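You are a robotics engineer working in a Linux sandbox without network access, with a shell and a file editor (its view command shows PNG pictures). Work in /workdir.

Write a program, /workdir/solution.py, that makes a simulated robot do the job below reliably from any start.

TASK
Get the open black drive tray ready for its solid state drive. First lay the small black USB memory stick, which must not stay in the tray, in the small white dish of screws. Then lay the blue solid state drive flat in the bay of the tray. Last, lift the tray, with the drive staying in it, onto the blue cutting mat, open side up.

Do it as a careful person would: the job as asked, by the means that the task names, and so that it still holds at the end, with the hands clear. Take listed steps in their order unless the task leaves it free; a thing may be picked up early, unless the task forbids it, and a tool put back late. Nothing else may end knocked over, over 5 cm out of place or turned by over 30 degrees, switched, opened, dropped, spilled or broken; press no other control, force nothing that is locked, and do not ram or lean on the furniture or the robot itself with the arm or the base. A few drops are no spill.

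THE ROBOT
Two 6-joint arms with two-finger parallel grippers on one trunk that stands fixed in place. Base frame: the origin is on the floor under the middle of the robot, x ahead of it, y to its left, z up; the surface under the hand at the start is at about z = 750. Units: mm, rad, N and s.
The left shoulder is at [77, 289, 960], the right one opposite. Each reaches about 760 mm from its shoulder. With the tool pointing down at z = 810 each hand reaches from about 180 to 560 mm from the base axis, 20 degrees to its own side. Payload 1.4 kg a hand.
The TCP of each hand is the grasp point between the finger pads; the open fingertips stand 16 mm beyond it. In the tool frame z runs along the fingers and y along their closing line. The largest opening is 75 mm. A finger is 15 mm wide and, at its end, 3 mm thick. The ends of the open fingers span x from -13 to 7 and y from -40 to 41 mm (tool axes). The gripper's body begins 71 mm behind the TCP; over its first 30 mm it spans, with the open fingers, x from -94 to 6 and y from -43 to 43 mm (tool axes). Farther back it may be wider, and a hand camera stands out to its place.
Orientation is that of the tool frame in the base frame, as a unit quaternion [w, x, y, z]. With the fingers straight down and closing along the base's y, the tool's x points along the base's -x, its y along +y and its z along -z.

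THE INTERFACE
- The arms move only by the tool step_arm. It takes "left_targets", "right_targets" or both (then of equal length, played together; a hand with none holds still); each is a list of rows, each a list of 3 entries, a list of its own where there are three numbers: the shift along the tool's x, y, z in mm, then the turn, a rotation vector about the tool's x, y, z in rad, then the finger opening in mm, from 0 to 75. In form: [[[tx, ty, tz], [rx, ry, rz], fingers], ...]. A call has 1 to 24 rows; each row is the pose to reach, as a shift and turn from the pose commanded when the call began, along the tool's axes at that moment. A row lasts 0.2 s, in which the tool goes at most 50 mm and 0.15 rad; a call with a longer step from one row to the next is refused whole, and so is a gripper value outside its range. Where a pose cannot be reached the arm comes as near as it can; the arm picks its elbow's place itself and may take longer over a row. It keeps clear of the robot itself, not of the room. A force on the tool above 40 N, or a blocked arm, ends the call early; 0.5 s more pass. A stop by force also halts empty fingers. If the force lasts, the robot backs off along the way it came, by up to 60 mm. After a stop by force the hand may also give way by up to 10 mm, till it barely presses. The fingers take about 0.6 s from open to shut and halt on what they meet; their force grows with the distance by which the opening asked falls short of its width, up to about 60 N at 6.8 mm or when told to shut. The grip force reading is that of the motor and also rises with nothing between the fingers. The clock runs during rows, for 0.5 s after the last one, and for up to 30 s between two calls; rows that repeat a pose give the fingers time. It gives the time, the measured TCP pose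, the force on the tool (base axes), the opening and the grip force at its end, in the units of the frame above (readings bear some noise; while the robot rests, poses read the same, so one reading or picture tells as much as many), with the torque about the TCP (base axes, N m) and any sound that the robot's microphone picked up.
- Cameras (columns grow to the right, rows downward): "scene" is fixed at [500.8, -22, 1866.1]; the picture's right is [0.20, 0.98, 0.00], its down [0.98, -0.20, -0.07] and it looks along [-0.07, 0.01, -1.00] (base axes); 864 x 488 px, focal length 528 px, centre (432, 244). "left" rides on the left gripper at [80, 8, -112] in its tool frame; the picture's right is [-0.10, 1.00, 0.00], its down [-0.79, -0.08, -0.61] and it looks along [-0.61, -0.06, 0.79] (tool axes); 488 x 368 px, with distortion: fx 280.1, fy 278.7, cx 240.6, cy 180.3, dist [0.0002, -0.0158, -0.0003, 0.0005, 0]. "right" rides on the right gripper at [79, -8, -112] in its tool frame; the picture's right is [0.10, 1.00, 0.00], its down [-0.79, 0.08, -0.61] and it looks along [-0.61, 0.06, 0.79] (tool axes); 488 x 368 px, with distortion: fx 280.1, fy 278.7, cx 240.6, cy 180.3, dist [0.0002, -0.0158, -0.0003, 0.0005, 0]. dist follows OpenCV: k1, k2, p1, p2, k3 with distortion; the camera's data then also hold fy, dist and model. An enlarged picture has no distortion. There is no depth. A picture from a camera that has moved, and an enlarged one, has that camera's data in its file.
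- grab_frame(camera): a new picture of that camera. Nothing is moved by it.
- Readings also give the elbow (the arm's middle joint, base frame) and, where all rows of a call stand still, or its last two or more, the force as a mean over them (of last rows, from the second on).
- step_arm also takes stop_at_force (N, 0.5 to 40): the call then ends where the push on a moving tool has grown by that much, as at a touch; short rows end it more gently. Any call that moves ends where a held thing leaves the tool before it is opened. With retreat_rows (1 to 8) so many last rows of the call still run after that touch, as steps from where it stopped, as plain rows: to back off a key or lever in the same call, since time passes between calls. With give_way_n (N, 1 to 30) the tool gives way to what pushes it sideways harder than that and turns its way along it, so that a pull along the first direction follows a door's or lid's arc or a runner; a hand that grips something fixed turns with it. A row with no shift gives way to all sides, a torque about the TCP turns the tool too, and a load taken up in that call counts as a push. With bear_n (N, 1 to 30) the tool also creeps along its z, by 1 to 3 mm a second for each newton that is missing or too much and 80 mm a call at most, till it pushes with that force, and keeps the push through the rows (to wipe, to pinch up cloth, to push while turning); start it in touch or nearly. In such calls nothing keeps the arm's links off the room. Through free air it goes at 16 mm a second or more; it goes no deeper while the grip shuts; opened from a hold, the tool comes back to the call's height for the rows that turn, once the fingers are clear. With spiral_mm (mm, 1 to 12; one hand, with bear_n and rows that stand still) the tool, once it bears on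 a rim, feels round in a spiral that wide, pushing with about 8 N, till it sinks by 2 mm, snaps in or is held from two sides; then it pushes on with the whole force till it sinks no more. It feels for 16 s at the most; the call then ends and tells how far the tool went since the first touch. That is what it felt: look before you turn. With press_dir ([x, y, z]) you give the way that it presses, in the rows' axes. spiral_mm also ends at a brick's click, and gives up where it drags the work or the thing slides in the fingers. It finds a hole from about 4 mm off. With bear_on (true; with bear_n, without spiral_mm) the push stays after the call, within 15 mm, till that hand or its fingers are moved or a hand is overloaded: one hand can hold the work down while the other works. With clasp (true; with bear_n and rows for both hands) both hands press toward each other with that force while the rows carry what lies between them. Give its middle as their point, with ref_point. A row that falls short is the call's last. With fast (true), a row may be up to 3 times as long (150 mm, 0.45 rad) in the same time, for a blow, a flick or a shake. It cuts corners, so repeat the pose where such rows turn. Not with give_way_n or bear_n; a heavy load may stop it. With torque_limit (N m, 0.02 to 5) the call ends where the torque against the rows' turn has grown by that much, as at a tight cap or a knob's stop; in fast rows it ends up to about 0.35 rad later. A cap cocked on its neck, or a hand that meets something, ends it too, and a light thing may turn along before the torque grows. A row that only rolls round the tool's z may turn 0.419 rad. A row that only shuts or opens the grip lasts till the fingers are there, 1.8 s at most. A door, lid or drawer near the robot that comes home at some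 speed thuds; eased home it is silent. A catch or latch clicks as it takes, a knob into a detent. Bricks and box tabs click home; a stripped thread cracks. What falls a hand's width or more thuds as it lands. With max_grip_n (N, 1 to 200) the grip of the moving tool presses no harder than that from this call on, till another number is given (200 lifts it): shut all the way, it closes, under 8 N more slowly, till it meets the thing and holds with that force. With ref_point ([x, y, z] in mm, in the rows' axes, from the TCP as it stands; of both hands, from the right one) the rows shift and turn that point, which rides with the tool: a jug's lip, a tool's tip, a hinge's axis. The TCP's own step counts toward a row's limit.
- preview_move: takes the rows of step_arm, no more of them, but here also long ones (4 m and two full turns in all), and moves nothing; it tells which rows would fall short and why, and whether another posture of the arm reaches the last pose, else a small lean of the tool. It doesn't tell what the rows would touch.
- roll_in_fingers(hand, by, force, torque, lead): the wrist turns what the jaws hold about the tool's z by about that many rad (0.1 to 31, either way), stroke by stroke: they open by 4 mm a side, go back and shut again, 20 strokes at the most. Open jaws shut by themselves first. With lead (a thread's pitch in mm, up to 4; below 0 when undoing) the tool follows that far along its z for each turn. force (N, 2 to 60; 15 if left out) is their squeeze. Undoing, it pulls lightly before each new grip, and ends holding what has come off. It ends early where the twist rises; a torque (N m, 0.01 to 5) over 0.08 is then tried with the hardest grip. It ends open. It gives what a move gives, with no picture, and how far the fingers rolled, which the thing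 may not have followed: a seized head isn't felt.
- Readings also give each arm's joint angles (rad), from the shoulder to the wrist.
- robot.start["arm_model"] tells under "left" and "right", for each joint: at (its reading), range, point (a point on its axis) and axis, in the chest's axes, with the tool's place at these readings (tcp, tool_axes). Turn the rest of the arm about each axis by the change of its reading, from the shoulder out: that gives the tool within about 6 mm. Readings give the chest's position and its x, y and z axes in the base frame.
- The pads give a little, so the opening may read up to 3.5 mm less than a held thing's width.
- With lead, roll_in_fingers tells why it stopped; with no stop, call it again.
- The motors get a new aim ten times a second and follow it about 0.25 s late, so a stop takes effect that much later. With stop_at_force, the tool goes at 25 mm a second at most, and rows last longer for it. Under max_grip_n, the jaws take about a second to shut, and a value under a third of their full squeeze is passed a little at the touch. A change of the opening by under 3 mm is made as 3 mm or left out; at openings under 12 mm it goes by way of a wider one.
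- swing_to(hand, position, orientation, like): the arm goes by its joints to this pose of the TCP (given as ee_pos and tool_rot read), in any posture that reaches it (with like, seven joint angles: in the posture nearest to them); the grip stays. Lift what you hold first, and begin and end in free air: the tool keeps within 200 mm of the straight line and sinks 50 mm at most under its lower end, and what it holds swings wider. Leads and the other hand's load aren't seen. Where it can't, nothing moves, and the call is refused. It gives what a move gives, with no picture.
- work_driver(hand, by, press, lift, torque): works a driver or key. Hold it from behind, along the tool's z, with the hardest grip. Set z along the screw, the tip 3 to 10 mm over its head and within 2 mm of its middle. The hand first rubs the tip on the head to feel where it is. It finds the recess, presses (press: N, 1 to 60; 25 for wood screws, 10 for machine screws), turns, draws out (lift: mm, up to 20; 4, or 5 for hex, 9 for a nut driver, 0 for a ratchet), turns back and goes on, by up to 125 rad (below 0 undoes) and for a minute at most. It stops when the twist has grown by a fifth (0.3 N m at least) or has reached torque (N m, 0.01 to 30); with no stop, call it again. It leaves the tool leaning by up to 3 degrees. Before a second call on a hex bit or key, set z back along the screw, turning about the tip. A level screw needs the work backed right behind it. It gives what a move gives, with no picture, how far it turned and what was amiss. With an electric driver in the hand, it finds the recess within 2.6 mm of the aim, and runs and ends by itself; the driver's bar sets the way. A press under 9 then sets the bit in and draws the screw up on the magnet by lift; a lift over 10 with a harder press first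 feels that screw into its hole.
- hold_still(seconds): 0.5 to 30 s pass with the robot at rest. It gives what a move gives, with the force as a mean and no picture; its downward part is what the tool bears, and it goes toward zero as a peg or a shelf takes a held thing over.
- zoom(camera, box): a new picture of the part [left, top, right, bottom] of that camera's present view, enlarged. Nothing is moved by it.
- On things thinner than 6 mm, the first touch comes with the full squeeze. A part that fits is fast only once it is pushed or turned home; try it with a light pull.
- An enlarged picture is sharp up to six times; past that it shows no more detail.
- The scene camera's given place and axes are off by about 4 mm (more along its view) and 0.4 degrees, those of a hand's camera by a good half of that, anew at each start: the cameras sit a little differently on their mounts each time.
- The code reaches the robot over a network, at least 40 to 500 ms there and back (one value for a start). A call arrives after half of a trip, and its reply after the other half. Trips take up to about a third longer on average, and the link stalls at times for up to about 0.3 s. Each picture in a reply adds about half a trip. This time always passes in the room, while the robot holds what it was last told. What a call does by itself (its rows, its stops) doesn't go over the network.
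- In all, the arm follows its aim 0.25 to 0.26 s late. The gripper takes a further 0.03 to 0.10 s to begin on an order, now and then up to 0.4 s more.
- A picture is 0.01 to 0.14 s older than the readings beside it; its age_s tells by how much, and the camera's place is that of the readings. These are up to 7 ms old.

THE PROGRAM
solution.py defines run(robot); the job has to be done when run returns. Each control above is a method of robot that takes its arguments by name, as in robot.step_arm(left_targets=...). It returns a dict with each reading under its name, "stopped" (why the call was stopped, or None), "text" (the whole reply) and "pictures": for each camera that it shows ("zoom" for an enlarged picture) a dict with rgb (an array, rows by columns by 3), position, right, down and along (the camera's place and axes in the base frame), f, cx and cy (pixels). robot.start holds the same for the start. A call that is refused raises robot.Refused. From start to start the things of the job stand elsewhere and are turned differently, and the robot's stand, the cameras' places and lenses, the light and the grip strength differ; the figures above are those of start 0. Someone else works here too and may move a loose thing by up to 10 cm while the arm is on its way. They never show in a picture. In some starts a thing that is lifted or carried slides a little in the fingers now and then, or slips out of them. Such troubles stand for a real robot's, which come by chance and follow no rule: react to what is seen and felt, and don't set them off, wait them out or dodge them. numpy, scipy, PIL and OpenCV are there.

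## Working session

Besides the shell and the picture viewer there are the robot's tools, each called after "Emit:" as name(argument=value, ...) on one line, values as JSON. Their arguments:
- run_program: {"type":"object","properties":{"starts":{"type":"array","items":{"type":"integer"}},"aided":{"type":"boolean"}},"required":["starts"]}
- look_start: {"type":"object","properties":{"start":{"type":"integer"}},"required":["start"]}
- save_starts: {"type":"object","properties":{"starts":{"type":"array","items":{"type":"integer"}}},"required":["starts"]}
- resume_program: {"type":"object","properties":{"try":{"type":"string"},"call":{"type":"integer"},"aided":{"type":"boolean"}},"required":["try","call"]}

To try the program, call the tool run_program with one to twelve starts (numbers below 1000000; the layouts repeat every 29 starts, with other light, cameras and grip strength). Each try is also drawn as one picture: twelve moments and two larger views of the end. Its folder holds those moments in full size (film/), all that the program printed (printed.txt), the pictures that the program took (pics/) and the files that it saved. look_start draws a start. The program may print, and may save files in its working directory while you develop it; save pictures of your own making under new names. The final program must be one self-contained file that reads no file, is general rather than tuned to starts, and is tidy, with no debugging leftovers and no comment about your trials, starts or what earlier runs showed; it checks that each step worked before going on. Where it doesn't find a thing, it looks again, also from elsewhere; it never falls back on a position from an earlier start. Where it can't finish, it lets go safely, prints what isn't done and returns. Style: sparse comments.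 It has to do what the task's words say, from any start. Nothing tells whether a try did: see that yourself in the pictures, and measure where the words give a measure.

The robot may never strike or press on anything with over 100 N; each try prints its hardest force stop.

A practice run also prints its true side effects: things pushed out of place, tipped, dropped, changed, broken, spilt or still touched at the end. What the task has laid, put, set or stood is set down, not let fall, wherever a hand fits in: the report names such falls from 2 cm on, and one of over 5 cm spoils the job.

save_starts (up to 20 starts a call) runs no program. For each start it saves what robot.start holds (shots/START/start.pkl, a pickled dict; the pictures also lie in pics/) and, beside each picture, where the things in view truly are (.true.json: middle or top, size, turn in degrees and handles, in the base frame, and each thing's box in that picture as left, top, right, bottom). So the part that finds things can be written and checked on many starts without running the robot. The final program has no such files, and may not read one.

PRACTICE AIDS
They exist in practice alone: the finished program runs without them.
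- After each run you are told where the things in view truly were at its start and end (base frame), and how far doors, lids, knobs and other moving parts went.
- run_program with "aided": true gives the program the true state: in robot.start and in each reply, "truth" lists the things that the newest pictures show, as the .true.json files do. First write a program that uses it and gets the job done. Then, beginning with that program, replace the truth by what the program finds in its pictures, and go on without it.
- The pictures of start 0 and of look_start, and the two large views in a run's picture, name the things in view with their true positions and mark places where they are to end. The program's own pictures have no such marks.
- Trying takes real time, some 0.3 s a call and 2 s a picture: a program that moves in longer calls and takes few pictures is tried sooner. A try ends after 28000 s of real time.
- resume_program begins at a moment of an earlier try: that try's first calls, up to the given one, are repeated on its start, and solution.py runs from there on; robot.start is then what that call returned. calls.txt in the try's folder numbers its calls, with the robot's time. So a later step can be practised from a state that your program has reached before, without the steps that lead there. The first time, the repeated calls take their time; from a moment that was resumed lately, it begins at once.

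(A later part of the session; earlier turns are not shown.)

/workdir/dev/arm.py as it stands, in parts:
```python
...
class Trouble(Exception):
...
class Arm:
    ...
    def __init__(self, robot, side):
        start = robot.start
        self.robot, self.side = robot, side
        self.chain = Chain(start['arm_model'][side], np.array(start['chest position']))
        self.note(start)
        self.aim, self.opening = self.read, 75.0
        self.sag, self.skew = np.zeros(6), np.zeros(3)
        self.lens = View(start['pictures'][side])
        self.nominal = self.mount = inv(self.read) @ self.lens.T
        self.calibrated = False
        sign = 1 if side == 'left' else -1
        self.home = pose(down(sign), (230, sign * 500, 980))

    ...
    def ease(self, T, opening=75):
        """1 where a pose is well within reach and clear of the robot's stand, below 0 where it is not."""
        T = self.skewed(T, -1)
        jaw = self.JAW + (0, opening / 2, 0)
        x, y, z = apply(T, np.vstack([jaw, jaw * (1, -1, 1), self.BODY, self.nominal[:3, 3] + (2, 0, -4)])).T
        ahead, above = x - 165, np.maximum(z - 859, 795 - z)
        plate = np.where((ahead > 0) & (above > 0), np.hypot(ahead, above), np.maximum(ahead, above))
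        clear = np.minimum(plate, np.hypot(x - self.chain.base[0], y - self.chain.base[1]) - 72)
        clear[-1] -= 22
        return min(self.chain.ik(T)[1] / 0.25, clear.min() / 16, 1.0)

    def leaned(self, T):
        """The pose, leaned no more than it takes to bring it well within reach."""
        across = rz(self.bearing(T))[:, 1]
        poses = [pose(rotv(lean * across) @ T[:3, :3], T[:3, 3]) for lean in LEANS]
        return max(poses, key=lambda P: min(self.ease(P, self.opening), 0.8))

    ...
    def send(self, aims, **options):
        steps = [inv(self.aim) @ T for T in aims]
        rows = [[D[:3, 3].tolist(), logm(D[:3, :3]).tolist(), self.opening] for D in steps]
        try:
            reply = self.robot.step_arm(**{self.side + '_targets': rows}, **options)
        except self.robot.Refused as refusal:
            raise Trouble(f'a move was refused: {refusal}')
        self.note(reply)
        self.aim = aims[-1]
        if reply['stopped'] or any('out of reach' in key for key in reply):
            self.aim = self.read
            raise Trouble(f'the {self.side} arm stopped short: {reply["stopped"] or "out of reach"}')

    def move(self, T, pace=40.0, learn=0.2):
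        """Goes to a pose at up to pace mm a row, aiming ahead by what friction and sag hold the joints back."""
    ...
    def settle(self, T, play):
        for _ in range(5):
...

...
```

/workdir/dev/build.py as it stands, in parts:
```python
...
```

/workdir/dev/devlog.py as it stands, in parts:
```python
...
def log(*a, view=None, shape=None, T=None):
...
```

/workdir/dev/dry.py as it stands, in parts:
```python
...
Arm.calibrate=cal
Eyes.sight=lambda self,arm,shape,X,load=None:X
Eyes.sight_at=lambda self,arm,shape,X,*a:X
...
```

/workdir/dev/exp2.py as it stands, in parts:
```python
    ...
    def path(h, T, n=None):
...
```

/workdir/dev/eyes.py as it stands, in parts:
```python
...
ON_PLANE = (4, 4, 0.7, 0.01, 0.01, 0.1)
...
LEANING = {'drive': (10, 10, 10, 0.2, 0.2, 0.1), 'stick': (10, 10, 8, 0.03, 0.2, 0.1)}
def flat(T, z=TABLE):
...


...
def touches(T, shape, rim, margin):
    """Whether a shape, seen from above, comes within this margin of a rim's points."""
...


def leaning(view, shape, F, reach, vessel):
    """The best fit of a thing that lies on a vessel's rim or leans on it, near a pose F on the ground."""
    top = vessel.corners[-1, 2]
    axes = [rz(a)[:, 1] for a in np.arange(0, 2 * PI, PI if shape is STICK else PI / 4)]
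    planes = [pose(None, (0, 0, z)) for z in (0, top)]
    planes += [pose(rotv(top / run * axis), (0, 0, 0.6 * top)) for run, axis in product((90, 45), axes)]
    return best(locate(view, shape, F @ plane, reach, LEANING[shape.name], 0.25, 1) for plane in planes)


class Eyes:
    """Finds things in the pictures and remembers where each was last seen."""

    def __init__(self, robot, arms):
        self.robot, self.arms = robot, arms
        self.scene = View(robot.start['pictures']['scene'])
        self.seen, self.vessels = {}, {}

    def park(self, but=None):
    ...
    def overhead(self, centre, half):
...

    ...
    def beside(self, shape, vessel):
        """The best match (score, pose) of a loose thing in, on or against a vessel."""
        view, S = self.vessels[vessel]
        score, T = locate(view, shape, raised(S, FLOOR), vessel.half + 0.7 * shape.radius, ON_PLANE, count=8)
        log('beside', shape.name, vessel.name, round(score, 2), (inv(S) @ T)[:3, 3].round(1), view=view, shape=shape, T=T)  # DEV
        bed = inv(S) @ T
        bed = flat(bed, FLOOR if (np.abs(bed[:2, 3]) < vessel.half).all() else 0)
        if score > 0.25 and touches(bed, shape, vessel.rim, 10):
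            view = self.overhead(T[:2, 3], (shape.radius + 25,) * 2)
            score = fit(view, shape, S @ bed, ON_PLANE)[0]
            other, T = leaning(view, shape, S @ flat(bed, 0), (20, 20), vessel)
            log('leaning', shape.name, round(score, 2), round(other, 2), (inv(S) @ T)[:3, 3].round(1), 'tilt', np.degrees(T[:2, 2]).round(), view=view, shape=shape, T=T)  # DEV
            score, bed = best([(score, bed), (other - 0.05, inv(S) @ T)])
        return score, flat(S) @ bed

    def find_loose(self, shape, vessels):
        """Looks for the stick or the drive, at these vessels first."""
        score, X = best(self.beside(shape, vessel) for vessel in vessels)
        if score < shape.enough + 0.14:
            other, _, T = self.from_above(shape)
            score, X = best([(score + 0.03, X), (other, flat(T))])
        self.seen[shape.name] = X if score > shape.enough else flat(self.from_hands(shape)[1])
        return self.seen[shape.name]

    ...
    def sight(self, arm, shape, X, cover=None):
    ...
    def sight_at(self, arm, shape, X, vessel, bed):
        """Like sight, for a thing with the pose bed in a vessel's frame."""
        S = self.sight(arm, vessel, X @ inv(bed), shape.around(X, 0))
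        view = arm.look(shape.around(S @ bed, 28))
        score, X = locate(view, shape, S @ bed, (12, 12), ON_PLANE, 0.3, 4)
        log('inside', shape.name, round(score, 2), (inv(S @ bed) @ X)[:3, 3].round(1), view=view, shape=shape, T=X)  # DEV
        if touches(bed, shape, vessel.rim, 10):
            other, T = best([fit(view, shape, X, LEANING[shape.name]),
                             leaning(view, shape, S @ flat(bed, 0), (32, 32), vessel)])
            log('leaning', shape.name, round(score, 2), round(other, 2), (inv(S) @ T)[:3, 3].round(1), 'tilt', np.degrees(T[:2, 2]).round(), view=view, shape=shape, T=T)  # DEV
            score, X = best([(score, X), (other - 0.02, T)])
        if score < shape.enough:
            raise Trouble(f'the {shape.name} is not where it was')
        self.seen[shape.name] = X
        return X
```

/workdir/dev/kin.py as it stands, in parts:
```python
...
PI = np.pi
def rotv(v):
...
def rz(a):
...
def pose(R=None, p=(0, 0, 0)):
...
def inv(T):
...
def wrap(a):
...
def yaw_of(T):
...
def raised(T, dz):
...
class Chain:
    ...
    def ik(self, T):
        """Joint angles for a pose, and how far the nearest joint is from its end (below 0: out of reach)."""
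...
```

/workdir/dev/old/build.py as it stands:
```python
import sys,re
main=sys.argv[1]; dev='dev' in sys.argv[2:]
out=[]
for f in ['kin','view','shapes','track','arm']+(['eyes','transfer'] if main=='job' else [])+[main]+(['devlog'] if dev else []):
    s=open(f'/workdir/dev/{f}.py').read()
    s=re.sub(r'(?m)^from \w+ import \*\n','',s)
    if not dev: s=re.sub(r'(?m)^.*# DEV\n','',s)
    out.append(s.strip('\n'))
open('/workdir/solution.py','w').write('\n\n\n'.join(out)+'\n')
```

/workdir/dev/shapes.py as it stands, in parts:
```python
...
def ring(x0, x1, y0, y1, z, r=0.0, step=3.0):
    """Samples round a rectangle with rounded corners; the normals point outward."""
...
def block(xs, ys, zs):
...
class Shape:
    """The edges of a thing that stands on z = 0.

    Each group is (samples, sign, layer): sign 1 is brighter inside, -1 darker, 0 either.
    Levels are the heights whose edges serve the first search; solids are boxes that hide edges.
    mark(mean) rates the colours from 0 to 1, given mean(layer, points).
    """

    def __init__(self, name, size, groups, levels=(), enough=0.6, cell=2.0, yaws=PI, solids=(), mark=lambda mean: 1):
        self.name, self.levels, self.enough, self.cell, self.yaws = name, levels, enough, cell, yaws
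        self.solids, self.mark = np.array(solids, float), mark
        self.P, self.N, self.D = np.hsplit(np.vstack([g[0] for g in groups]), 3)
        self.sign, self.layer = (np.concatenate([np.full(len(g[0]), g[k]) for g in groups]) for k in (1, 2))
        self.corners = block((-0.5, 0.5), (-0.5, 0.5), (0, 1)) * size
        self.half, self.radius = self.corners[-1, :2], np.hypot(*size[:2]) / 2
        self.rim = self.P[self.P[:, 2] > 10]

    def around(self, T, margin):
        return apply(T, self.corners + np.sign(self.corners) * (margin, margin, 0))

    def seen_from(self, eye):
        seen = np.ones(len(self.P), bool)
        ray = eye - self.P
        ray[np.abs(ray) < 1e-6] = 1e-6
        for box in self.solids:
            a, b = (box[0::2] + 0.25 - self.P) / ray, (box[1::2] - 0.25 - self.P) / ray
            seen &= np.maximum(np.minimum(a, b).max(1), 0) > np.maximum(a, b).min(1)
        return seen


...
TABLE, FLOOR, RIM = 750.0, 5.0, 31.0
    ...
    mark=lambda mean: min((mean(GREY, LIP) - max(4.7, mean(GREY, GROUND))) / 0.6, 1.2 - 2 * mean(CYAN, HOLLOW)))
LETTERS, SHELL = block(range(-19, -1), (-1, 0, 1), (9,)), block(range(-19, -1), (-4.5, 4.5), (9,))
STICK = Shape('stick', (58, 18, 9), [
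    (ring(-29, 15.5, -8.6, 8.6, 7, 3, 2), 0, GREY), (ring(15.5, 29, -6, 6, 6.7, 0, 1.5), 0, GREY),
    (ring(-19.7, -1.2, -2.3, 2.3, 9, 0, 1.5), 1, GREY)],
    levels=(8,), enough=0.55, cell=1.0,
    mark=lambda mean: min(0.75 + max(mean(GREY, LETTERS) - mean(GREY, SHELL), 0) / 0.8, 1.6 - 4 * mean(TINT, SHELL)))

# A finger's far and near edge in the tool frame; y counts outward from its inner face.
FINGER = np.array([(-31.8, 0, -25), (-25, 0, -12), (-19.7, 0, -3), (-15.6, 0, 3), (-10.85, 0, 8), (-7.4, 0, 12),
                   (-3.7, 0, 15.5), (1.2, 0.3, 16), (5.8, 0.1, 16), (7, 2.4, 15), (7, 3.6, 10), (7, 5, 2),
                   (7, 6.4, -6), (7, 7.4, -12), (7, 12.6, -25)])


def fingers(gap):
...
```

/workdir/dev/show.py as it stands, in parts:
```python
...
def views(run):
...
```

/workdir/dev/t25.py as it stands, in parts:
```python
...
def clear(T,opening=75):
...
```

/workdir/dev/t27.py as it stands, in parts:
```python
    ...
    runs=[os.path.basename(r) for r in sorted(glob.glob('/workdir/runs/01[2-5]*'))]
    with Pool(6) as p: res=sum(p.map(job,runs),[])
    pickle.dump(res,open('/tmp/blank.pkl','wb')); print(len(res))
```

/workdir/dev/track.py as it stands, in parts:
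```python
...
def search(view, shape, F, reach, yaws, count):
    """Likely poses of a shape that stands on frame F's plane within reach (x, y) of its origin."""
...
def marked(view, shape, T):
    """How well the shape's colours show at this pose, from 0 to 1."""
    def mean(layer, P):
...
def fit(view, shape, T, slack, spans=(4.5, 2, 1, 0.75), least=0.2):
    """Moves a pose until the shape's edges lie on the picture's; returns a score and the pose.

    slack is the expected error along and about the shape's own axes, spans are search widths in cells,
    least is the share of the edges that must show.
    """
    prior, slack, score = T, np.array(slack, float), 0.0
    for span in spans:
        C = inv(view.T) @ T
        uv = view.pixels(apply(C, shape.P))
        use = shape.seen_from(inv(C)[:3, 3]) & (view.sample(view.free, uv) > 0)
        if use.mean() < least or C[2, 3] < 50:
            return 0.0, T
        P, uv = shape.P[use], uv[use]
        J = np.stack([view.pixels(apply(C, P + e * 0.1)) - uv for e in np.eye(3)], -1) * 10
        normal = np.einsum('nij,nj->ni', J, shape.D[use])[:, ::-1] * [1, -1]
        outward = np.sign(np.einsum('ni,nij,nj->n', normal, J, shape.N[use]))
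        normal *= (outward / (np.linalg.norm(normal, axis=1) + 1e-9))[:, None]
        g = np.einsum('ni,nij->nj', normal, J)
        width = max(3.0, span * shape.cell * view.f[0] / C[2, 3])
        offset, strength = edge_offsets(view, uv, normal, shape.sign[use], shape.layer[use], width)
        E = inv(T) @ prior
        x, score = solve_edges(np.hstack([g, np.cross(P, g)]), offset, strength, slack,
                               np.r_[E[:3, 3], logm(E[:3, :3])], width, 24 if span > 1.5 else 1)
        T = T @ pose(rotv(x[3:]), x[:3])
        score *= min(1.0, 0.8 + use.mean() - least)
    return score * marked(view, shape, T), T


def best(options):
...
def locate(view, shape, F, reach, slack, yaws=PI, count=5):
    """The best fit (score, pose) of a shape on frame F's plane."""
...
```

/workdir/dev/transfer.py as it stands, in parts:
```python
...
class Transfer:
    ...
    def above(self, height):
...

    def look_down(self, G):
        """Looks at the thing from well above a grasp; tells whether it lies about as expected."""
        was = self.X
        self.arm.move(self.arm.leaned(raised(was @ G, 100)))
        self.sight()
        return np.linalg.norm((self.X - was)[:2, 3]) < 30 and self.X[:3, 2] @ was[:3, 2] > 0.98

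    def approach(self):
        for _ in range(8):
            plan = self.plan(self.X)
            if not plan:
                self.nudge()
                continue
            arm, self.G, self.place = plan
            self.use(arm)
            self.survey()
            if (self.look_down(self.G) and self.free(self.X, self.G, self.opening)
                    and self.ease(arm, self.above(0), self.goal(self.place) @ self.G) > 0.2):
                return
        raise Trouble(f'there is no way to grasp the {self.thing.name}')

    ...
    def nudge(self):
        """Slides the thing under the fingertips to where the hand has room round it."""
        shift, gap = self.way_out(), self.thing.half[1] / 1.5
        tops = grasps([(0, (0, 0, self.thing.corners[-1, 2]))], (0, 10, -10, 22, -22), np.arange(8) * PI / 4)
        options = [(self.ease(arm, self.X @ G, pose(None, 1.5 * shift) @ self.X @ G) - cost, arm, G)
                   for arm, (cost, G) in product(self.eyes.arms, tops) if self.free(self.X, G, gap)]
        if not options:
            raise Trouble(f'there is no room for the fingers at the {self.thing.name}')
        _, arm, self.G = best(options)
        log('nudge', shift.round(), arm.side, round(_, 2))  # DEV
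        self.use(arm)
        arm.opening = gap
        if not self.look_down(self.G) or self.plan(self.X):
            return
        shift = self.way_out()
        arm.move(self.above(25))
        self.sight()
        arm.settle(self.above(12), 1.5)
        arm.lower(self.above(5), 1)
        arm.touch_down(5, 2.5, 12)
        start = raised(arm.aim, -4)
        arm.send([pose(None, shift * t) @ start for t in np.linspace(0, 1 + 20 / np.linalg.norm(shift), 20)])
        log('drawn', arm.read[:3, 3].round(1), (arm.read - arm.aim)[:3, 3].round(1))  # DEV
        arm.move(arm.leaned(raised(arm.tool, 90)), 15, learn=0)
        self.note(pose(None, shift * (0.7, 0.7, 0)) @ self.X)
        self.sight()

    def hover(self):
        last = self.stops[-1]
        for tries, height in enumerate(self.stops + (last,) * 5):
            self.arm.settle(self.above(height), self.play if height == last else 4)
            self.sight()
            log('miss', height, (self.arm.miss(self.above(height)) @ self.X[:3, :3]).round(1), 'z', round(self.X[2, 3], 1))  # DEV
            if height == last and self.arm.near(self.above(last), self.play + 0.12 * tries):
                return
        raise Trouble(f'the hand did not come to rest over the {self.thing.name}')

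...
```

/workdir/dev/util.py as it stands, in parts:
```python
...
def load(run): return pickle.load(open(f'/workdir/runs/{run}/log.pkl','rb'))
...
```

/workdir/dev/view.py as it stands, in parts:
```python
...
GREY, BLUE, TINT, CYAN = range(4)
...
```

```bash
cd /workdir/dev; python3 - <<'E'
def sub(f,a,b):
    s=open(f).read(); assert s.count(a)==1,(f,a,s.count(a)); open(f,'w').write(s.replace(a,b))
s=open('eyes.py').read()
a=s.index('def leaning('); b=s.index('class Eyes:')
s=s[:a]+'''def grounded(bed, vessel):
    """A pose in a vessel's frame, laid flat on its floor or beside it."""
    return flat(bed, FLOOR if (np.abs(bed[:2, 3]) < vessel.half).all() else 0)


def resting(view, shape, vessel, S, bed, reach):
    """The best fit of a thing near the pose bed in the vessel at S: flat, or on the rim, or leaning against it."""
    options = [locate(view, shape, S @ grounded(bed, vessel), reach, ON_PLANE, 0.3, 4)]
    if touches(bed, shape, vessel.rim, 10):
        top, slack = vessel.corners[-1, 2], LEANING[shape.name]
        axes = [rz(a)[:, 1] for a in np.arange(0, 2 * PI, PI if shape is STICK else PI / 4)]
        planes = [pose(None, (0, 0, z)) for z in (0, top)]
        planes += [pose(rotv(top / run * axis), (0, 0, 0.6 * top)) for run, axis in product((90, 45), axes)]
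        fits = [locate(view, shape, S @ flat(bed, 0) @ plane, reach, slack, 0.25, 1) for plane in planes]
        fits.append(fit(view, shape, S @ bed, slack))
        options += [(score - 0.04, T) for score, T in fits if touches(inv(S) @ T, shape, vessel.rim, 2)]
    return best(options)


'''+s[b:]
a=s.index('        bed = inv(S) @ T\n'); b=s.index('    def find_loose')
s=s[:a]+'''        bed = grounded(inv(S) @ T, vessel)
        if score > 0.25 and touches(bed, shape, vessel.rim, 10):
            view = self.overhead(T[:2, 3], (shape.radius + 25,) * 2)
            score, T = resting(view, shape, vessel, S, bed, (20, 20))
            bed = inv(S) @ T
            log('resting', shape.name, round(score, 2), bed[:3, 3].round(1), 'tilt', np.degrees(T[:2, 2]).round(), view=view, shape=shape, T=T)  # DEV
        return score, flat(S) @ bed

'''+s[b:]
a=s.index('        score, X = locate(view, shape, S @ bed, (12, 12)'); b=s.index("        if score < shape.enough:\n            raise Trouble(f'the {shape.name} is not where it was')\n        self.seen")
s=s[:a]+'''        score, X = resting(view, shape, vessel, S, bed, (32, 32))
        log('inside', shape.name, round(score, 2), (inv(S) @ X)[:3, 3].round(1), 'tilt', np.degrees(X[:2, 2]).round(), view=view, shape=shape, T=X)  # DEV
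'''+s[b:]
open('eyes.py','w').write(s)

sub('arm.py',"        return min(self.chain.ik(T)[1] / 0.25, clear.min() / 16, 1.0)","        return min(min(self.chain.ik(T)[1] / 0.25, (clear.min() - 8) / 14) - self.caution, 1.0)")
sub('arm.py',"        self.calibrated = False\n","        self.calibrated, self.caution = False, 0.0\n")
sub('arm.py',"""        if reply['stopped'] or any('out of reach' in key for key in reply):
            self.aim = self.read
""","""        short = any('out of reach' in key for key in reply)
        if reply['stopped'] or short:
            self.aim = self.read
            self.caution += 0.15 * short
""")
sub('transfer.py',"""    def look_down(self, G):
        \"\"\"Looks at the thing from well above a grasp; tells whether it lies about as expected.\"\"\"
        was = self.X
        self.arm.move(self.arm.leaned(raised(was @ G, 100)))
        self.sight()
        return np.linalg.norm((self.X - was)[:2, 3]) < 30 and self.X[:3, 2] @ was[:3, 2] > 0.98
""","""    def in_place(self):
        \"\"\"Looks at the thing; tells whether it lies about as expected.\"\"\"
        was = self.X
        self.sight()
        return np.linalg.norm((self.X - was)[:2, 3]) < 30 and self.X[:3, 2] @ was[:3, 2] > 0.98

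    def look_down(self):
        self.arm.move(self.arm.leaned(raised(self.above(0), 100)))
        return self.in_place()
""")
s=open('transfer.py').read().replace("self.look_down(self.G)","self.look_down()"); open('transfer.py','w').write(s)
sub('transfer.py',"""            self.arm.settle(self.above(height), self.play if height == last else 4)
            self.sight()
""","""            self.arm.settle(self.above(height), self.play if height == last else 4)
            if not self.in_place():
                raise Trouble(f'the {self.thing.name} has been moved')
""")
sub('transfer.py',"""        arm.move(self.above(25))
        self.sight()
""","""        arm.move(self.above(25))
        if not self.in_place():
            return
""")
E
```

```text
(no output)
```

```bash
ps aux | grep t27 | head; free -m; cat /tmp/bash_jobs.1000/f68a5e8b2092/std*
```

```text
agent     6325  0.0  0.0   4320  2648 ?        S    22:12   0:00 grep t27
               total        used        free      shared  buff/cache   available
Mem:            3984        1975        2094          13          77        2008
Swap:              0           0           0
2
```

```bash
kill -- -$(cat /tmp/bash_jobs.1000/f68a5e8b2092/pid); cd /workdir/dev; sed -i 's/    return \[(e\[1\],e\[2\],mk(e\[3\]),SH\[e\[4\]\],e\[5\]) for e in pickle.load(open(run+.\/log.pkl.,.rb.)) if e\[0\]==.view.\]/    return ((e[1],e[2],mk(e[3]),SH[e[4]],e[5]) for e in pickle.load(open(run+"\/log.pkl","rb")) if e[0]=="view")/' show.py; grep -n "return ((" show.py; sed -i 's/Pool(6)/Pool(2)/; s/p.map(job,runs)/p.map(job,runs,1)/' t27.py
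cat > t28.py <<'E'
import pickle,numpy as np
np.set_printoptions(suppress=True,linewidth=200)
R=pickle.load(open('/tmp/blank.pkl','rb'))
def true(r): return r[6]<3 and r[7]<0.1 and r[3]>0.64
up=[r for r in R if true(r)]
for k in ('beside','area','close','inside','sight'):
    a=np.array([[r[4],r[5],*r[8:12]] for r in up if r[2]==k])
    if len(a): print(k,len(a),np.percentile(a,[0,10,50,100],axis=0).round(2).T.tolist())
print('start30')
for r in R:
    if r[0]=='015_start30' and r[1]>37 and r[1]<63 and r[5]>0.5: print(r[1],r[2],np.round(r[4:12],2),r[12][:3,3].round())
print('false')
f=[r for r in R if not(r[6]<9 and r[7]<0.2 and r[3]>0.6) and not (r[0]=='015_start30' and r[1]>37) and r[8]>0.2]
for r in sorted(f,key=lambda r:-r[5])[:25]: print(r[0],r[1],r[2],np.round(r[3:12],2),r[12][:3,3].round())
E
time OMP_NUM_THREADS=1 OPENBLAS_NUM_THREADS=1 timeout 560 python3 t27.py && python3 t28.py
```

```text
9:    return ((e[1],e[2],mk(e[3]),SH[e[4]],e[5]) for e in pickle.load(open(run+"/log.pkl","rb")) if e[0]=="view")
2118
beside 97 [[0.35, 0.57, 0.84, 0.91], [0.62, 0.75, 0.85, 0.95], [0.18, 0.24, 0.46, 0.74], [4.38, 4.58, 4.8, 5.16], [-0.07, -0.06, 0.01, 0.08], [-0.04, -0.02, 0.01, 0.06]]
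area 20 [[0.37, 0.63, 0.76, 0.84], [0.71, 0.72, 0.81, 0.86], [0.2, 0.36, 0.49, 0.65], [4.26, 4.46, 4.81, 4.96], [-0.04, -0.02, 0.02, 0.04], [-0.02, -0.02, 0.04, 0.05]]
close 8 [[0.57, 0.57, 0.66, 0.78], [0.7, 0.74, 0.79, 0.82], [0.23, 0.28, 0.34, 0.51], [4.47, 4.47, 4.63, 4.86], [0.02, 0.02, 0.02, 0.03], [0.03, 0.03, 0.04, 0.05]]
inside 390 [[0.3, 0.55, 0.75, 0.94], [0.46, 0.66, 0.78, 0.95], [-0.41, -0.1, 0.32, 1.03], [4.19, 4.62, 4.83, 5.31], [-0.07, -0.04, 0.01, 0.1], [-0.05, -0.02, 0.01, 0.12]]
sight 21 [[0.61, 0.71, 0.76, 0.84], [0.59, 0.69, 0.76, 0.88], [-0.17, -0.09, 0.13, 0.53], [4.3, 4.35, 4.53, 4.83], [0.01, 0.01, 0.03, 0.1], [0.0, 0.01, 0.03, 0.11]]
start30
38 beside [ 0.4   0.65 12.81  3.11  0.64  4.68 -0.04  0.  ] [289. -28. 773.]
38 beside [ 0.4   0.65 12.81  3.11  0.64  4.67 -0.04  0.  ] [289. -28. 773.]
38 beside [ 0.36  0.54  0.14  0.    0.35  4.63 -0.03 -0.04] [300. -33. 773.]
39 beside [ 0.45  0.72  1.96  0.1   0.61  4.74 -0.03 -0.  ] [284. -32. 757.]
39 beside [ 0.45  0.72  1.87  0.09  0.63  4.72 -0.03  0.  ] [284. -31. 757.]
39 beside [ 0.36  0.56 13.55  3.    0.3   4.7  -0.03 -0.04] [296. -37. 757.]
39 beside [ 0.39  0.67  3.89  0.15  1.08  4.26 -0.01  0.  ] [286. -26. 757.]
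39 beside [ 0.43  0.56 13.66  2.99  0.28  4.27 -0.02 -0.05] [298. -28. 757.]
41 area [ 0.43  0.7   3.72  0.04  0.54  4.93 -0.03  0.  ] [282. -33. 751.]
41 area [ 0.43  0.7   3.55  0.04  0.54  4.93 -0.03  0.  ] [282. -33. 751.]
41 area [ 0.39  0.62 14.12  3.14  0.23  4.91 -0.03 -0.04] [295. -38. 753.]
41 area [ 0.42  0.62 14.16  3.14  0.23  4.91 -0.03 -0.04] [295. -38. 753.]
41 area [ 0.31  0.51  2.24  0.29  1.07  4.39 -0.01  0.  ] [284. -27. 751.]
42 area [ 0.65  0.72  0.34  0.01  0.65  4.69 -0.04 -0.  ] [282. -33. 750.]
42 area [ 0.43  0.68  5.9   0.26  1.07  4.23 -0.01 -0.  ] [284. -28. 749.]
42 area [ 0.46  0.73  0.64  0.01  0.65  4.68 -0.03 -0.  ] [283. -33. 751.]
42 area [ 0.36  0.54 13.75  3.11  0.41  4.66 -0.03 -0.03] [295. -39. 751.]
42 area [ 0.65  0.72  2.58  0.08  0.64  4.73 -0.04 -0.  ] [281. -35. 748.]
43 close [ 0.45  0.71  3.62  0.04  0.54  4.92 -0.03  0.  ] [282. -33. 751.]
43 close [ 0.43  0.51  1.7   0.13  0.78  4.68 -0.02  0.  ] [283. -31. 752.]
43 close [ 0.39  0.62 13.99  3.13  0.21  4.9  -0.03 -0.04] [295. -38. 754.]
43 close [ 0.43  0.63 14.04  3.13  0.21  4.9  -0.03 -0.04] [295. -38. 754.]
46 sweep [ 0.54  0.87 24.13  0.61  0.75  4.87 -0.02  0.  ] [280. -26. 747.]
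46 sweep [ 0.5   0.69 22.04  0.48  0.85  4.77 -0.03 -0.  ] [280. -23. 749.]
46 sweep [ 0.54  0.68 27.4   0.75  0.74  4.87 -0.03  0.  ] [278. -29. 748.]
46 sweep [ 0.4   0.67 57.98  2.58  1.41  4.2   0.   -0.  ] [239.  -7. 749.]
47 sight [ 0.54  0.88 21.71  0.61  0.77  4.85 -0.03 -0.  ] [279. -26. 747.]
47 sight [ 0.51  0.82 21.17  0.59  0.77  4.84 -0.02 -0.  ] [280. -26. 746.]
47 sight [ 0.48  0.65 22.77  2.53 -0.45  4.85 -0.03 -0.04] [291. -32. 748.]
47 sight [ 0.54  0.88 21.72  0.61  0.77  4.85 -0.03 -0.  ] [279. -26. 748.]
47 sight [ 0.35  0.87 21.72  0.61  0.77  4.85 -0.03 -0.  ] [279. -26. 747.]
51 sweep [ 0.58  0.92  0.01  0.    0.41  4.73 -0.04  0.01] [291. -33. 749.]
51 sweep [ 0.45  0.92  0.02  0.01  0.43  4.73 -0.03  0.01] [291. -33. 749.]
51 sweep [ 0.57  0.6   3.22  0.14  0.31  4.83 -0.04  0.01] [289. -36. 749.]
51 sweep [ 0.46  0.63 13.65  3.13  0.26  4.74 -0.03 -0.06] [303. -40. 749.]
51 sweep [ 0.55  0.52 13.35  3.13  0.43  4.47 -0.03 -0.06] [304. -37. 753.]
51 sweep [ 0.55  0.59  3.28  0.02  0.17  4.49 -0.03  0.  ] [292. -30. 751.]
52 sight [ 0.45  0.74  9.71  0.15  0.48  4.26 -0.03  0.03] [292. -32. 742.]
52 sight [ 0.4   0.6  15.36  2.96  0.33  4.26 -0.04 -0.03] [303. -39. 747.]
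52 sight [ 0.42  0.63  8.64  0.11  0.53  4.22 -0.04  0.03] [291. -32. 749.]
52 sight [ 0.46  0.54 10.03  2.99  0.13  4.22 -0.01 -0.04] [292. -31. 749.]
56 sweep [ 0.52  0.87  0.34  0.    0.56  5.07 -0.02  0.  ] [281. -26. 745.]
56 sweep [ 0.55  0.68  3.68  0.15  0.7   4.93 -0.02  0.  ] [281. -23. 748.]
56 sweep [ 0.42  0.68 45.28  3.04  1.26  4.37 -0.    0.  ] [239.  -9. 747.]
57 sight [ 0.54  0.88  0.23  0.    0.72  4.9  -0.03 -0.  ] [280. -26. 747.]
57 sight [ 0.46  0.66  1.43  0.07  0.78  4.84 -0.02 -0.  ] [281. -25. 746.]
57 sight [ 0.48  0.63 14.51  3.12 -0.49  4.9  -0.02 -0.04] [293. -32. 743.]
57 sight [ 0.54  0.88  0.29  0.    0.72  4.9  -0.03 -0.  ] [280. -26. 747.]
61 sweep [ 0.58  0.92  5.55  0.2   0.39  4.82 -0.04  0.01] [290. -34. 752.]
61 sweep [ 0.55  0.91  5.58  0.2   0.4   4.82 -0.04  0.01] [290. -34. 752.]
61 sweep [ 0.58  0.91  5.56  0.2   0.39  4.82 -0.04  0.01] [290. -34. 752.]
61 sweep [ 0.46  0.61 14.82  2.92  0.27  4.82 -0.04 -0.04] [302. -40. 752.]
61 sweep [ 0.58  0.91  5.52  0.2   0.39  4.83 -0.04  0.01] [290. -34. 752.]
62 sight [ 0.47  0.76  0.96  0.    0.53  4.34 -0.04  0.02] [292. -32. 742.]
62 sight [ 0.46  0.76  0.98  0.    0.53  4.34 -0.03  0.02] [292. -32. 742.]
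62 sight [ 0.34  0.52  2.59  0.12  0.4   4.49 -0.05  0.01] [290. -35. 746.]
62 sight [ 0.42  0.59 13.56  3.11  0.25  4.33 -0.04 -0.03] [303. -39. 747.]
62 sight [ 0.35  0.51 23.4   3.12  1.2   4.33 -0.04 -0.04] [312. -43. 742.]
false
015_start29 43 area [0.54 0.54 0.87 0.17 0.   0.6  4.58 0.01 0.01] [354. -94. 748.]
015_start29 43 area [0.54 0.54 0.87 0.1  0.   0.61 4.58 0.01 0.01] [354. -94. 749.]
015_start29 40 beside [ 0.46  0.57  0.87 89.    2.09  0.55  4.77  0.01  0.01] [355. -93. 755.]
015_start29 50 sight [0.57 0.59 0.87 0.22 0.   0.35 4.68 0.   0.01] [352. -87. 753.]
015_start29 43 area [0.54 0.54 0.87 0.23 0.   0.61 4.59 0.01 0.01] [354. -94. 748.]
015_start29 40 beside [ 0.46  0.54  0.87 89.05  2.09  0.55  4.77  0.01  0.01] [355. -93. 755.]
015_start29 40 beside [ 0.46  0.54  0.87 89.07  2.09  0.55  4.78  0.01  0.01] [355. -94. 755.]
015_start29 43 area [0.54 0.54 0.87 0.15 0.   0.6  4.59 0.   0.01] [354. -94. 748.]
015_start29 40 beside [ 0.46  0.54  0.86 89.08  2.09  0.54  4.78  0.01  0.01] [355. -94. 755.]
015_start29 61 sight [ 0.56  0.57  0.85  0.05  0.    0.69  4.46  0.02 -0.01] [345. -86. 754.]
015_start29 61 sight [ 0.56  0.57  0.85  0.07  0.    0.69  4.46  0.02 -0.01] [345. -86. 754.]
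015_start29 61 sight [ 0.56  0.57  0.85  0.03  0.    0.69  4.46  0.02 -0.01] [345. -86. 754.]
015_start29 42 area [ 0.45  0.52  0.85 90.58  2.09  0.55  4.77  0.01  0.01] [354. -95. 747.]
015_start29 42 area [ 0.45  0.52  0.85 90.53  2.09  0.55  4.77  0.01  0.01] [354. -95. 747.]
015_start29 42 area [ 0.45  0.52  0.84 90.57  2.09  0.55  4.78  0.01  0.01] [354. -95. 747.]
015_start29 44 close [0.51 0.51 0.84 0.26 0.   0.56 4.7  0.01 0.01] [354. -95. 747.]
015_start29 44 close [0.51 0.51 0.84 0.2  0.   0.56 4.7  0.01 0.01] [354. -95. 747.]
015_start29 58 sight [ 0.53  0.53  0.84  0.02  0.    0.65  4.68  0.   -0.01] [346. -85. 754.]
015_start29 42 area [ 0.45  0.46  0.84 90.55  2.09  0.55  4.78  0.01  0.01] [354. -95. 747.]
015_start29 44 close [0.51 0.48 0.84 0.27 0.   0.56 4.7  0.   0.01] [354. -95. 747.]
015_start29 44 close [0.51 0.47 0.84 0.22 0.   0.57 4.69 0.01 0.01] [354. -95. 747.]
015_start29 47 sweep [  0.42   0.54   0.84 102.88   0.95   0.55   5.07   0.    -0.  ] [348. -84. 746.]
015_start29 64 sight [ 0.57  0.57  0.84  0.07  0.    0.9   4.61  0.02 -0.01] [345. -86. 756.]
015_start29 64 sight [ 0.57  0.58  0.84  0.02  0.    0.9   4.61  0.02 -0.01] [345. -86. 756.]
015_start29 59 sight [ 0.58  0.51  0.84  5.62  0.04  0.56  4.85  0.   -0.01] [350. -86. 748.]
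real	1m22.241s
user	2m17.866s
sys	0m6.101s
```

```bash
cd /workdir/dev; cat > t28.py <<'E'
import pickle,numpy as np
np.set_printoptions(suppress=True,linewidth=200)
R=pickle.load(open('/tmp/blank.pkl','rb'))
f=[r for r in R if not(r[6]<9 and r[7]<0.2 and r[3]>0.6) and not (r[0] in('015_start30','015_start29') and r[1]>37) and r[8]>0.2]
seen=set()
for r in sorted(f,key=lambda r:-r[5]):
    if (r[0],r[1]) in seen: continue
    seen.add((r[0],r[1])); print(r[0],r[1],r[2],np.round(r[3:12],2),r[12][:3,3].round())
    if len(seen)>22: break
E
python3 t28.py
```

```text
015_start25 39 area [ 0.41  0.79  0.83 17.59  3.13  0.47  4.49  0.02  0.04] [ 425. -221.  748.]
015_start27 61 inside [0.45 0.67 0.8  8.69 0.11 0.3  4.86 0.   0.01] [340. -79. 750.]
014_start26 80 beside [ 0.91  0.74  0.8  13.48  3.14  0.54  4.9  -0.   -0.02] [ 368. -227.  776.]
014_start26 111 beside [ 0.9   0.74  0.8  13.48  3.14  0.54  4.9   0.   -0.02] [ 368. -227.  776.]
014_start26 48 beside [ 0.91  0.74  0.8  13.48  3.14  0.55  4.89  0.   -0.02] [ 368. -227.  776.]
012_start12 128 inside [ 0.91  0.73  0.76 13.52  3.13  0.36  4.85  0.03  0.03] [ 274. -149.  767.]
012_start17 70 inside [ 0.86  0.71  0.76 13.7   3.14  0.44  4.82  0.01 -0.01] [ 405. -259.  778.]
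012_start17 90 inside [ 0.86  0.71  0.76 13.66  3.14  0.44  4.82  0.01 -0.01] [ 405. -259.  778.]
012_start17 46 inside [ 0.86  0.69  0.76 13.66  3.13  0.47  4.8   0.02 -0.01] [ 405. -259.  778.]
012_start12 103 inside [ 0.91  0.73  0.76 13.52  3.13  0.36  4.85  0.03  0.03] [ 274. -149.  767.]
012_start17 122 inside [ 0.86  0.71  0.75 13.67  3.13  0.45  4.81  0.02 -0.01] [ 405. -259.  778.]
012_start12 64 inside [ 0.91  0.63  0.75 13.53  3.13  0.35  4.87  0.03  0.03] [ 274. -149.  767.]
013_start24 44 inside [ 0.88  0.66  0.74 13.49  3.14  0.5   4.95  0.   -0.02] [ 421. -199.  764.]
015_start25 9 beside [0.69 0.67 0.74 3.32 3.12 0.22 4.5  0.03 0.02] [425. -59. 753.]
012_start16 81 inside [ 0.93  0.76  0.74 13.5   3.14  0.24  4.82 -0.05 -0.06] [ 378. -285.  772.]
012_start16 41 inside [ 0.94  0.76  0.74 13.51  3.14  0.27  4.8  -0.05 -0.05] [ 377. -285.  772.]
012_start16 106 inside [ 0.94  0.76  0.74 13.5   3.14  0.25  4.81 -0.04 -0.05] [ 378. -285.  773.]
013_start25 8 inside [0.7  0.64 0.73 3.31 3.13 0.23 4.45 0.03 0.01] [425. -59. 754.]
013_start21 41 inside [ 0.87  0.73  0.72 13.44  3.14  0.53  4.79  0.04  0.02] [ 257. -152.  769.]
013_start26 42 inside [ 0.9   0.72  0.72 13.53  3.14  0.57  4.86 -0.   -0.02] [ 369. -226.  777.]
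015_start27 121 beside [ 0.85  0.7   0.72 13.18  3.13  0.66  4.77  0.01 -0.01] [ 315. -264.  774.]
013_start22 43 inside [ 0.89  0.66  0.71 13.47  3.14  0.58  4.91  0.   -0.01] [ 333. -327.  766.]
014_start24 124 beside [ 0.85  0.68  0.71 13.48  3.13  0.59  4.75  0.   -0.02] [ 422. -199.  764.]
```

```bash
cd /workdir/dev; python3 - <<'E'
def sub(f,a,b):
    s=open(f).read(); assert s.count(a)==1,(f,a,s.count(a)); open(f,'w').write(s.replace(a,b))
s=open('shapes.py').read()
a=s.index('LETTERS, SHELL'); b=s.index("# A finger's far")
s=s[:a]+'''LETTERS, SHELL = block(range(-19, -1), (-1, 0, 1), (9,)), block(range(-19, -1), (-4.5, 4.5), (9,))
PLUG = block(range(18, 28, 2), (-4, 0, 4), (7,))
OUTLINE = [(ring(-29, 15.5, -8.6, 8.6, 7, 3, 2), 0, GREY), (ring(15.5, 29, -6, 6, 6.7, 0, 1.5), 0, GREY)]
STICK = Shape('stick', (58, 18, 9), OUTLINE + [(ring(-19.7, -1.2, -2.3, 2.3, 9, 0, 1.5), 1, GREY)],
              levels=(8,), enough=0.55, cell=1.0,
              mark=lambda mean: min(0.75 + max(mean(GREY, LETTERS) - mean(GREY, SHELL), 0) / 0.8,
                                    1.6 - 4 * mean(TINT, SHELL)))
STICK.underside = Shape('stick', (58, 18, 9), OUTLINE, cell=1.0,
                        mark=lambda mean: min(0.85, 0.5 + mean(GREY, PLUG) - mean(GREY, SHELL),
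                                              1.45 - 4 * mean(TINT, SHELL),
                                              1.05 - abs(mean(GREY, LETTERS) - mean(GREY, SHELL))))

'''+s[b:]
s=s.replace("""    mark(mean) rates the colours from 0 to 1, given mean(layer, points).
    \"\"\"
""","""    mark(mean) rates the colours from 0 to 1, given mean(layer, points).
    \"\"\"

    underside = None
""")
open('shapes.py','w').write(s)
sub('track.py',"""    return score * marked(view, shape, T), T

""","""    found = score * marked(view, shape, T), T
    return best([found, fit(view, shape.underside, prior, slack, spans, least)]) if shape.underside else found

""")
E
cat > t27.py <<'E'
import sys,re; sys.path.insert(0,'/workdir/dev')
from show import *
from multiprocessing import Pool
BL=STICK.underside; STICK.underside=None
def job(run):
    out=[]
    for n,text,v,sh,T in views(run):
        if sh.name!='stick' or n>130 or not re.match('beside|area|close|sweep|sight|inside',text): continue
        kind=text.split()[0]; s0=float(re.search(r' (\d\.\d+)',text)[1])
        reach=(100,100) if kind in('beside','area','sweep') else (25,25)
        slack=(4,4,.7,.01,.01,.1) if kind in('beside','inside') else (10,10,8,.005,.005,.1) if kind in('area','close') else (10,10,6,.02,.02,.1)
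        for C in search(v,STICK,T,reach,PI,8):
            s,B=fit(v,BL,C,slack); s1,A=fit(v,STICK,C,slack)
            out.append((run,n,kind,s0,s1,s,np.linalg.norm((inv(T)@B)[:2,3]),abs(wrap(yaw_of(B)-yaw_of(T))),marked(v,BL,B),B))
    return out
if __name__=='__main__':
    runs=[os.path.basename(r) for r in sorted(glob.glob('/workdir/runs/01[2-5]*'))]
    with Pool(2) as p: res=sum(p.map(job,runs,1),[])
    pickle.dump(res,open('/tmp/blank.pkl','wb')); print(len(res))
E
cat > t28.py <<'E'
import pickle,numpy as np,collections
np.set_printoptions(suppress=True,linewidth=200)
R=pickle.load(open('/tmp/blank.pkl','rb'))
G=collections.defaultdict(list)
for r in R: G[r[0],r[1],r[2],r[3]].append(r)
rows=[]
for k,g in G.items():
    b=max(g,key=lambda r:r[5]); l=max(r[4] for r in g)
    flip=k[0] in('015_start30','015_start29') and k[1]>37
    if flip:
        if k[1]<63 or k[0]=='015_start29': print('FLIP',*k,round(l,2),round(b[5],2),round(b[8],2),b[9][:3,3].round(),round(np.degrees(np.arctan2(b[9][1,0],b[9][0,0]))))
    else: rows.append((b[5]-max(l,0.5),k,l,b))
for d,k,l,b in sorted(rows,key=lambda x:-x[0])[:14]: print(*k,round(l,2),round(b[5],2),round(b[8],2),b[9][:3,3].round(),round(b[6]),round(b[7],1))
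E
time OMP_NUM_THREADS=1 OPENBLAS_NUM_THREADS=1 timeout 560 python3 t27.py && python3 t28.py
```

```text
2824
FLIP 015_start29 39 beside 0.51 0.51 0.31 0.64 [ 277. -316.  770.] 96
FLIP 015_start29 40 beside 0.46 0.57 0.74 0.85 [355. -93. 755.] -10
FLIP 015_start29 42 area 0.45 0.52 0.72 0.85 [354. -95. 747.] -10
FLIP 015_start29 43 area 0.54 0.54 0.74 0.85 [354. -94. 749.] -10
FLIP 015_start29 44 close 0.51 0.51 0.72 0.85 [354. -95. 747.] -10
FLIP 015_start29 47 sweep 0.42 0.55 0.71 0.85 [348. -84. 746.] -8
FLIP 015_start29 49 sweep 0.53 0.57 0.7 0.85 [353. -86. 748.] -13
FLIP 015_start29 50 sight 0.57 0.59 0.74 0.85 [352. -87. 753.] -9
FLIP 015_start29 55 sight 0.51 0.52 0.68 0.85 [353. -85. 743.] -10
FLIP 015_start29 56 sight 0.58 0.6 0.71 0.85 [352. -86. 746.] -9
FLIP 015_start29 58 sight 0.53 0.53 0.7 0.85 [346. -85. 754.] -9
FLIP 015_start29 59 sight 0.58 0.57 0.71 0.85 [350. -86. 748.] -8
FLIP 015_start29 61 sight 0.56 0.57 0.71 0.85 [345. -86. 754.] -9
FLIP 015_start29 63 sight 0.54 0.54 0.7 0.85 [348. -87. 753.] -9
FLIP 015_start29 64 sight 0.57 0.58 0.71 0.85 [345. -86. 756.] -10
FLIP 015_start29 87 beside 0.67 0.68 0.59 0.75 [ 310. -315.  770.] 5
FLIP 015_start29 87 beside 0.45 0.47 0.3 0.54 [347.  86. 755.] -130
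FLIP 015_start29 89 area 0.62 0.63 0.66 0.85 [ 306. -321.  754.] 5
FLIP 015_start29 90 area 0.69 0.69 0.72 0.85 [ 306. -322.  751.] 6
FLIP 015_start29 91 close 0.6 0.6 0.64 0.85 [ 306. -321.  753.] 5
FLIP 015_start30 38 beside 0.35 0.45 0.55 0.85 [289. -28. 773.] 155
FLIP 015_start30 39 beside 0.47 0.45 0.61 0.85 [284. -31. 757.] 156
FLIP 015_start30 41 area 0.48 0.44 0.59 0.85 [283. -32. 753.] 155
FLIP 015_start30 42 area 0.46 0.65 0.62 0.85 [283. -33. 751.] 155
FLIP 015_start30 43 close 0.47 0.45 0.61 0.85 [283. -32. 753.] 155
FLIP 015_start30 46 sweep 0.54 0.54 0.74 0.85 [280. -26. 747.] 154
FLIP 015_start30 47 sight 0.35 0.54 0.75 0.85 [279. -26. 748.] 154
FLIP 015_start30 51 sweep 0.58 0.58 0.78 0.85 [291. -33. 749.] 151
FLIP 015_start30 52 sight 0.45 0.46 0.63 0.85 [292. -32. 742.] 151
FLIP 015_start30 56 sweep 0.52 0.55 0.74 0.85 [281. -26. 745.] 154
FLIP 015_start30 57 sight 0.53 0.54 0.75 0.85 [280. -26. 747.] 154
FLIP 015_start30 61 sweep 0.59 0.58 0.78 0.85 [290. -34. 752.] 151
FLIP 015_start30 62 sight 0.44 0.47 0.64 0.85 [292. -32. 742.] 151
015_start21 81 beside 0.4 0.41 0.51 0.85 [267.  55. 752.] 34 0.1
015_start27 42 close 0.66 0.66 0.67 0.85 [308. -57. 747.] 1 0.0
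015_start25 120 beside 0.55 0.55 0.55 0.85 [ 384. -135.  753.] 46 0.0
015_start21 37 beside 0.42 0.4 0.48 0.85 [334.  -4. 752.] 108 0.1
014_start23 77 beside 0.6 0.6 0.58 0.85 [388. -32. 751.] 45 3.1
015_start27 40 area 0.63 0.66 0.63 0.79 [308. -57. 747.] 0 0.0
012_start13 9 inside 0.73 0.69 0.66 0.83 [391. 122. 756.] 1 0.0
015_start27 84 beside 0.56 0.56 0.51 0.85 [201.  77. 755.] 69 1.7
015_start25 9 beside 0.69 0.69 0.65 0.82 [423. -59. 753.] 2 0.1
014_start24 78 beside 0.31 0.32 0.45 0.85 [275.   1. 749.] 101 3.1
014_start24 48 beside 0.32 0.31 0.45 0.85 [275.   1. 749.] 13 0.0
013_start25 8 inside 0.7 0.7 0.64 0.85 [423. -59. 754.] 3 3.1
015_start28 123 beside 0.56 0.56 0.5 0.83 [226.  23. 755.] 22 0.0
014_start20 86 beside 0.5 0.5 0.43 0.8 [171. -62. 751.] 132 0.4
real	1m25.671s
user	2m26.403s
sys	0m4.677s
```

```bash
cd /workdir/dev; sed -i 's/Eyes.sight=lambda self,arm,shape,X,load=None:X/Eyes.sight=lambda self,arm,shape,X,cover=None:X/' dry.py; export OMP_NUM_THREADS=1 OPENBLAS_NUM_THREADS=1; (timeout 550 python3 dry.py 0 > d0.txt 2>&1 &  timeout 550 python3 dry.py 1 > d1.txt 2>&1; wait); cat d0.txt; echo; cat d1.txt
```

```text
    (3, 'stick') on [8. 0. 4.]
    (5, 'drive') on [-31.   -0.    1.5]
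    (7, 'drive') no plan [213. 172.]
    (25, 'drive') no plan [234. 197.]
    (28, 'park') park/park left room 0.03 ease 0.12 big 0.74 [230. 500. 980.]

    (5, 'drive') on [-19.   -0.    1.5]
    (7, 'drive') no plan [240.  95.]
    (21, 'drive') no plan [167. 212.]
    (21, 'drive') run/approach/nudge/look_down left room 0.22 ease -0.74 big 0.64 [167. 212. 873.]
    (21, 'drive') run/approach/nudge left room 0.35 ease -1.03 big 0.72 [167. 212. 798.]
    (21, 'drive') run/approach/nudge/settle left room 0.33 ease -1.11 big 0.26 [167. 212. 785.]
    (21, 'drive') run/approach/nudge/lower left room 0.32 ease -1.11 big 0.07 [167. 212. 778.]
    (21, 'drive') run/approach left room 0.31 ease -1.11 big 0.08 [232. 212. 774.]
    (22, 'drive') no plan [191. 245.]
    (25, 'drive') no plan [236. 199.]
    (26, 'drive') on [-20.   0.   1.]
    (28, 'park') park/park left room 0.03 ease 0.12 big 0.74 [230. 500. 980.]
```

```bash
cd /workdir/dev; python3 build.py job dev "{'stick':(-12,14)}"
```

```text
(no output)
```

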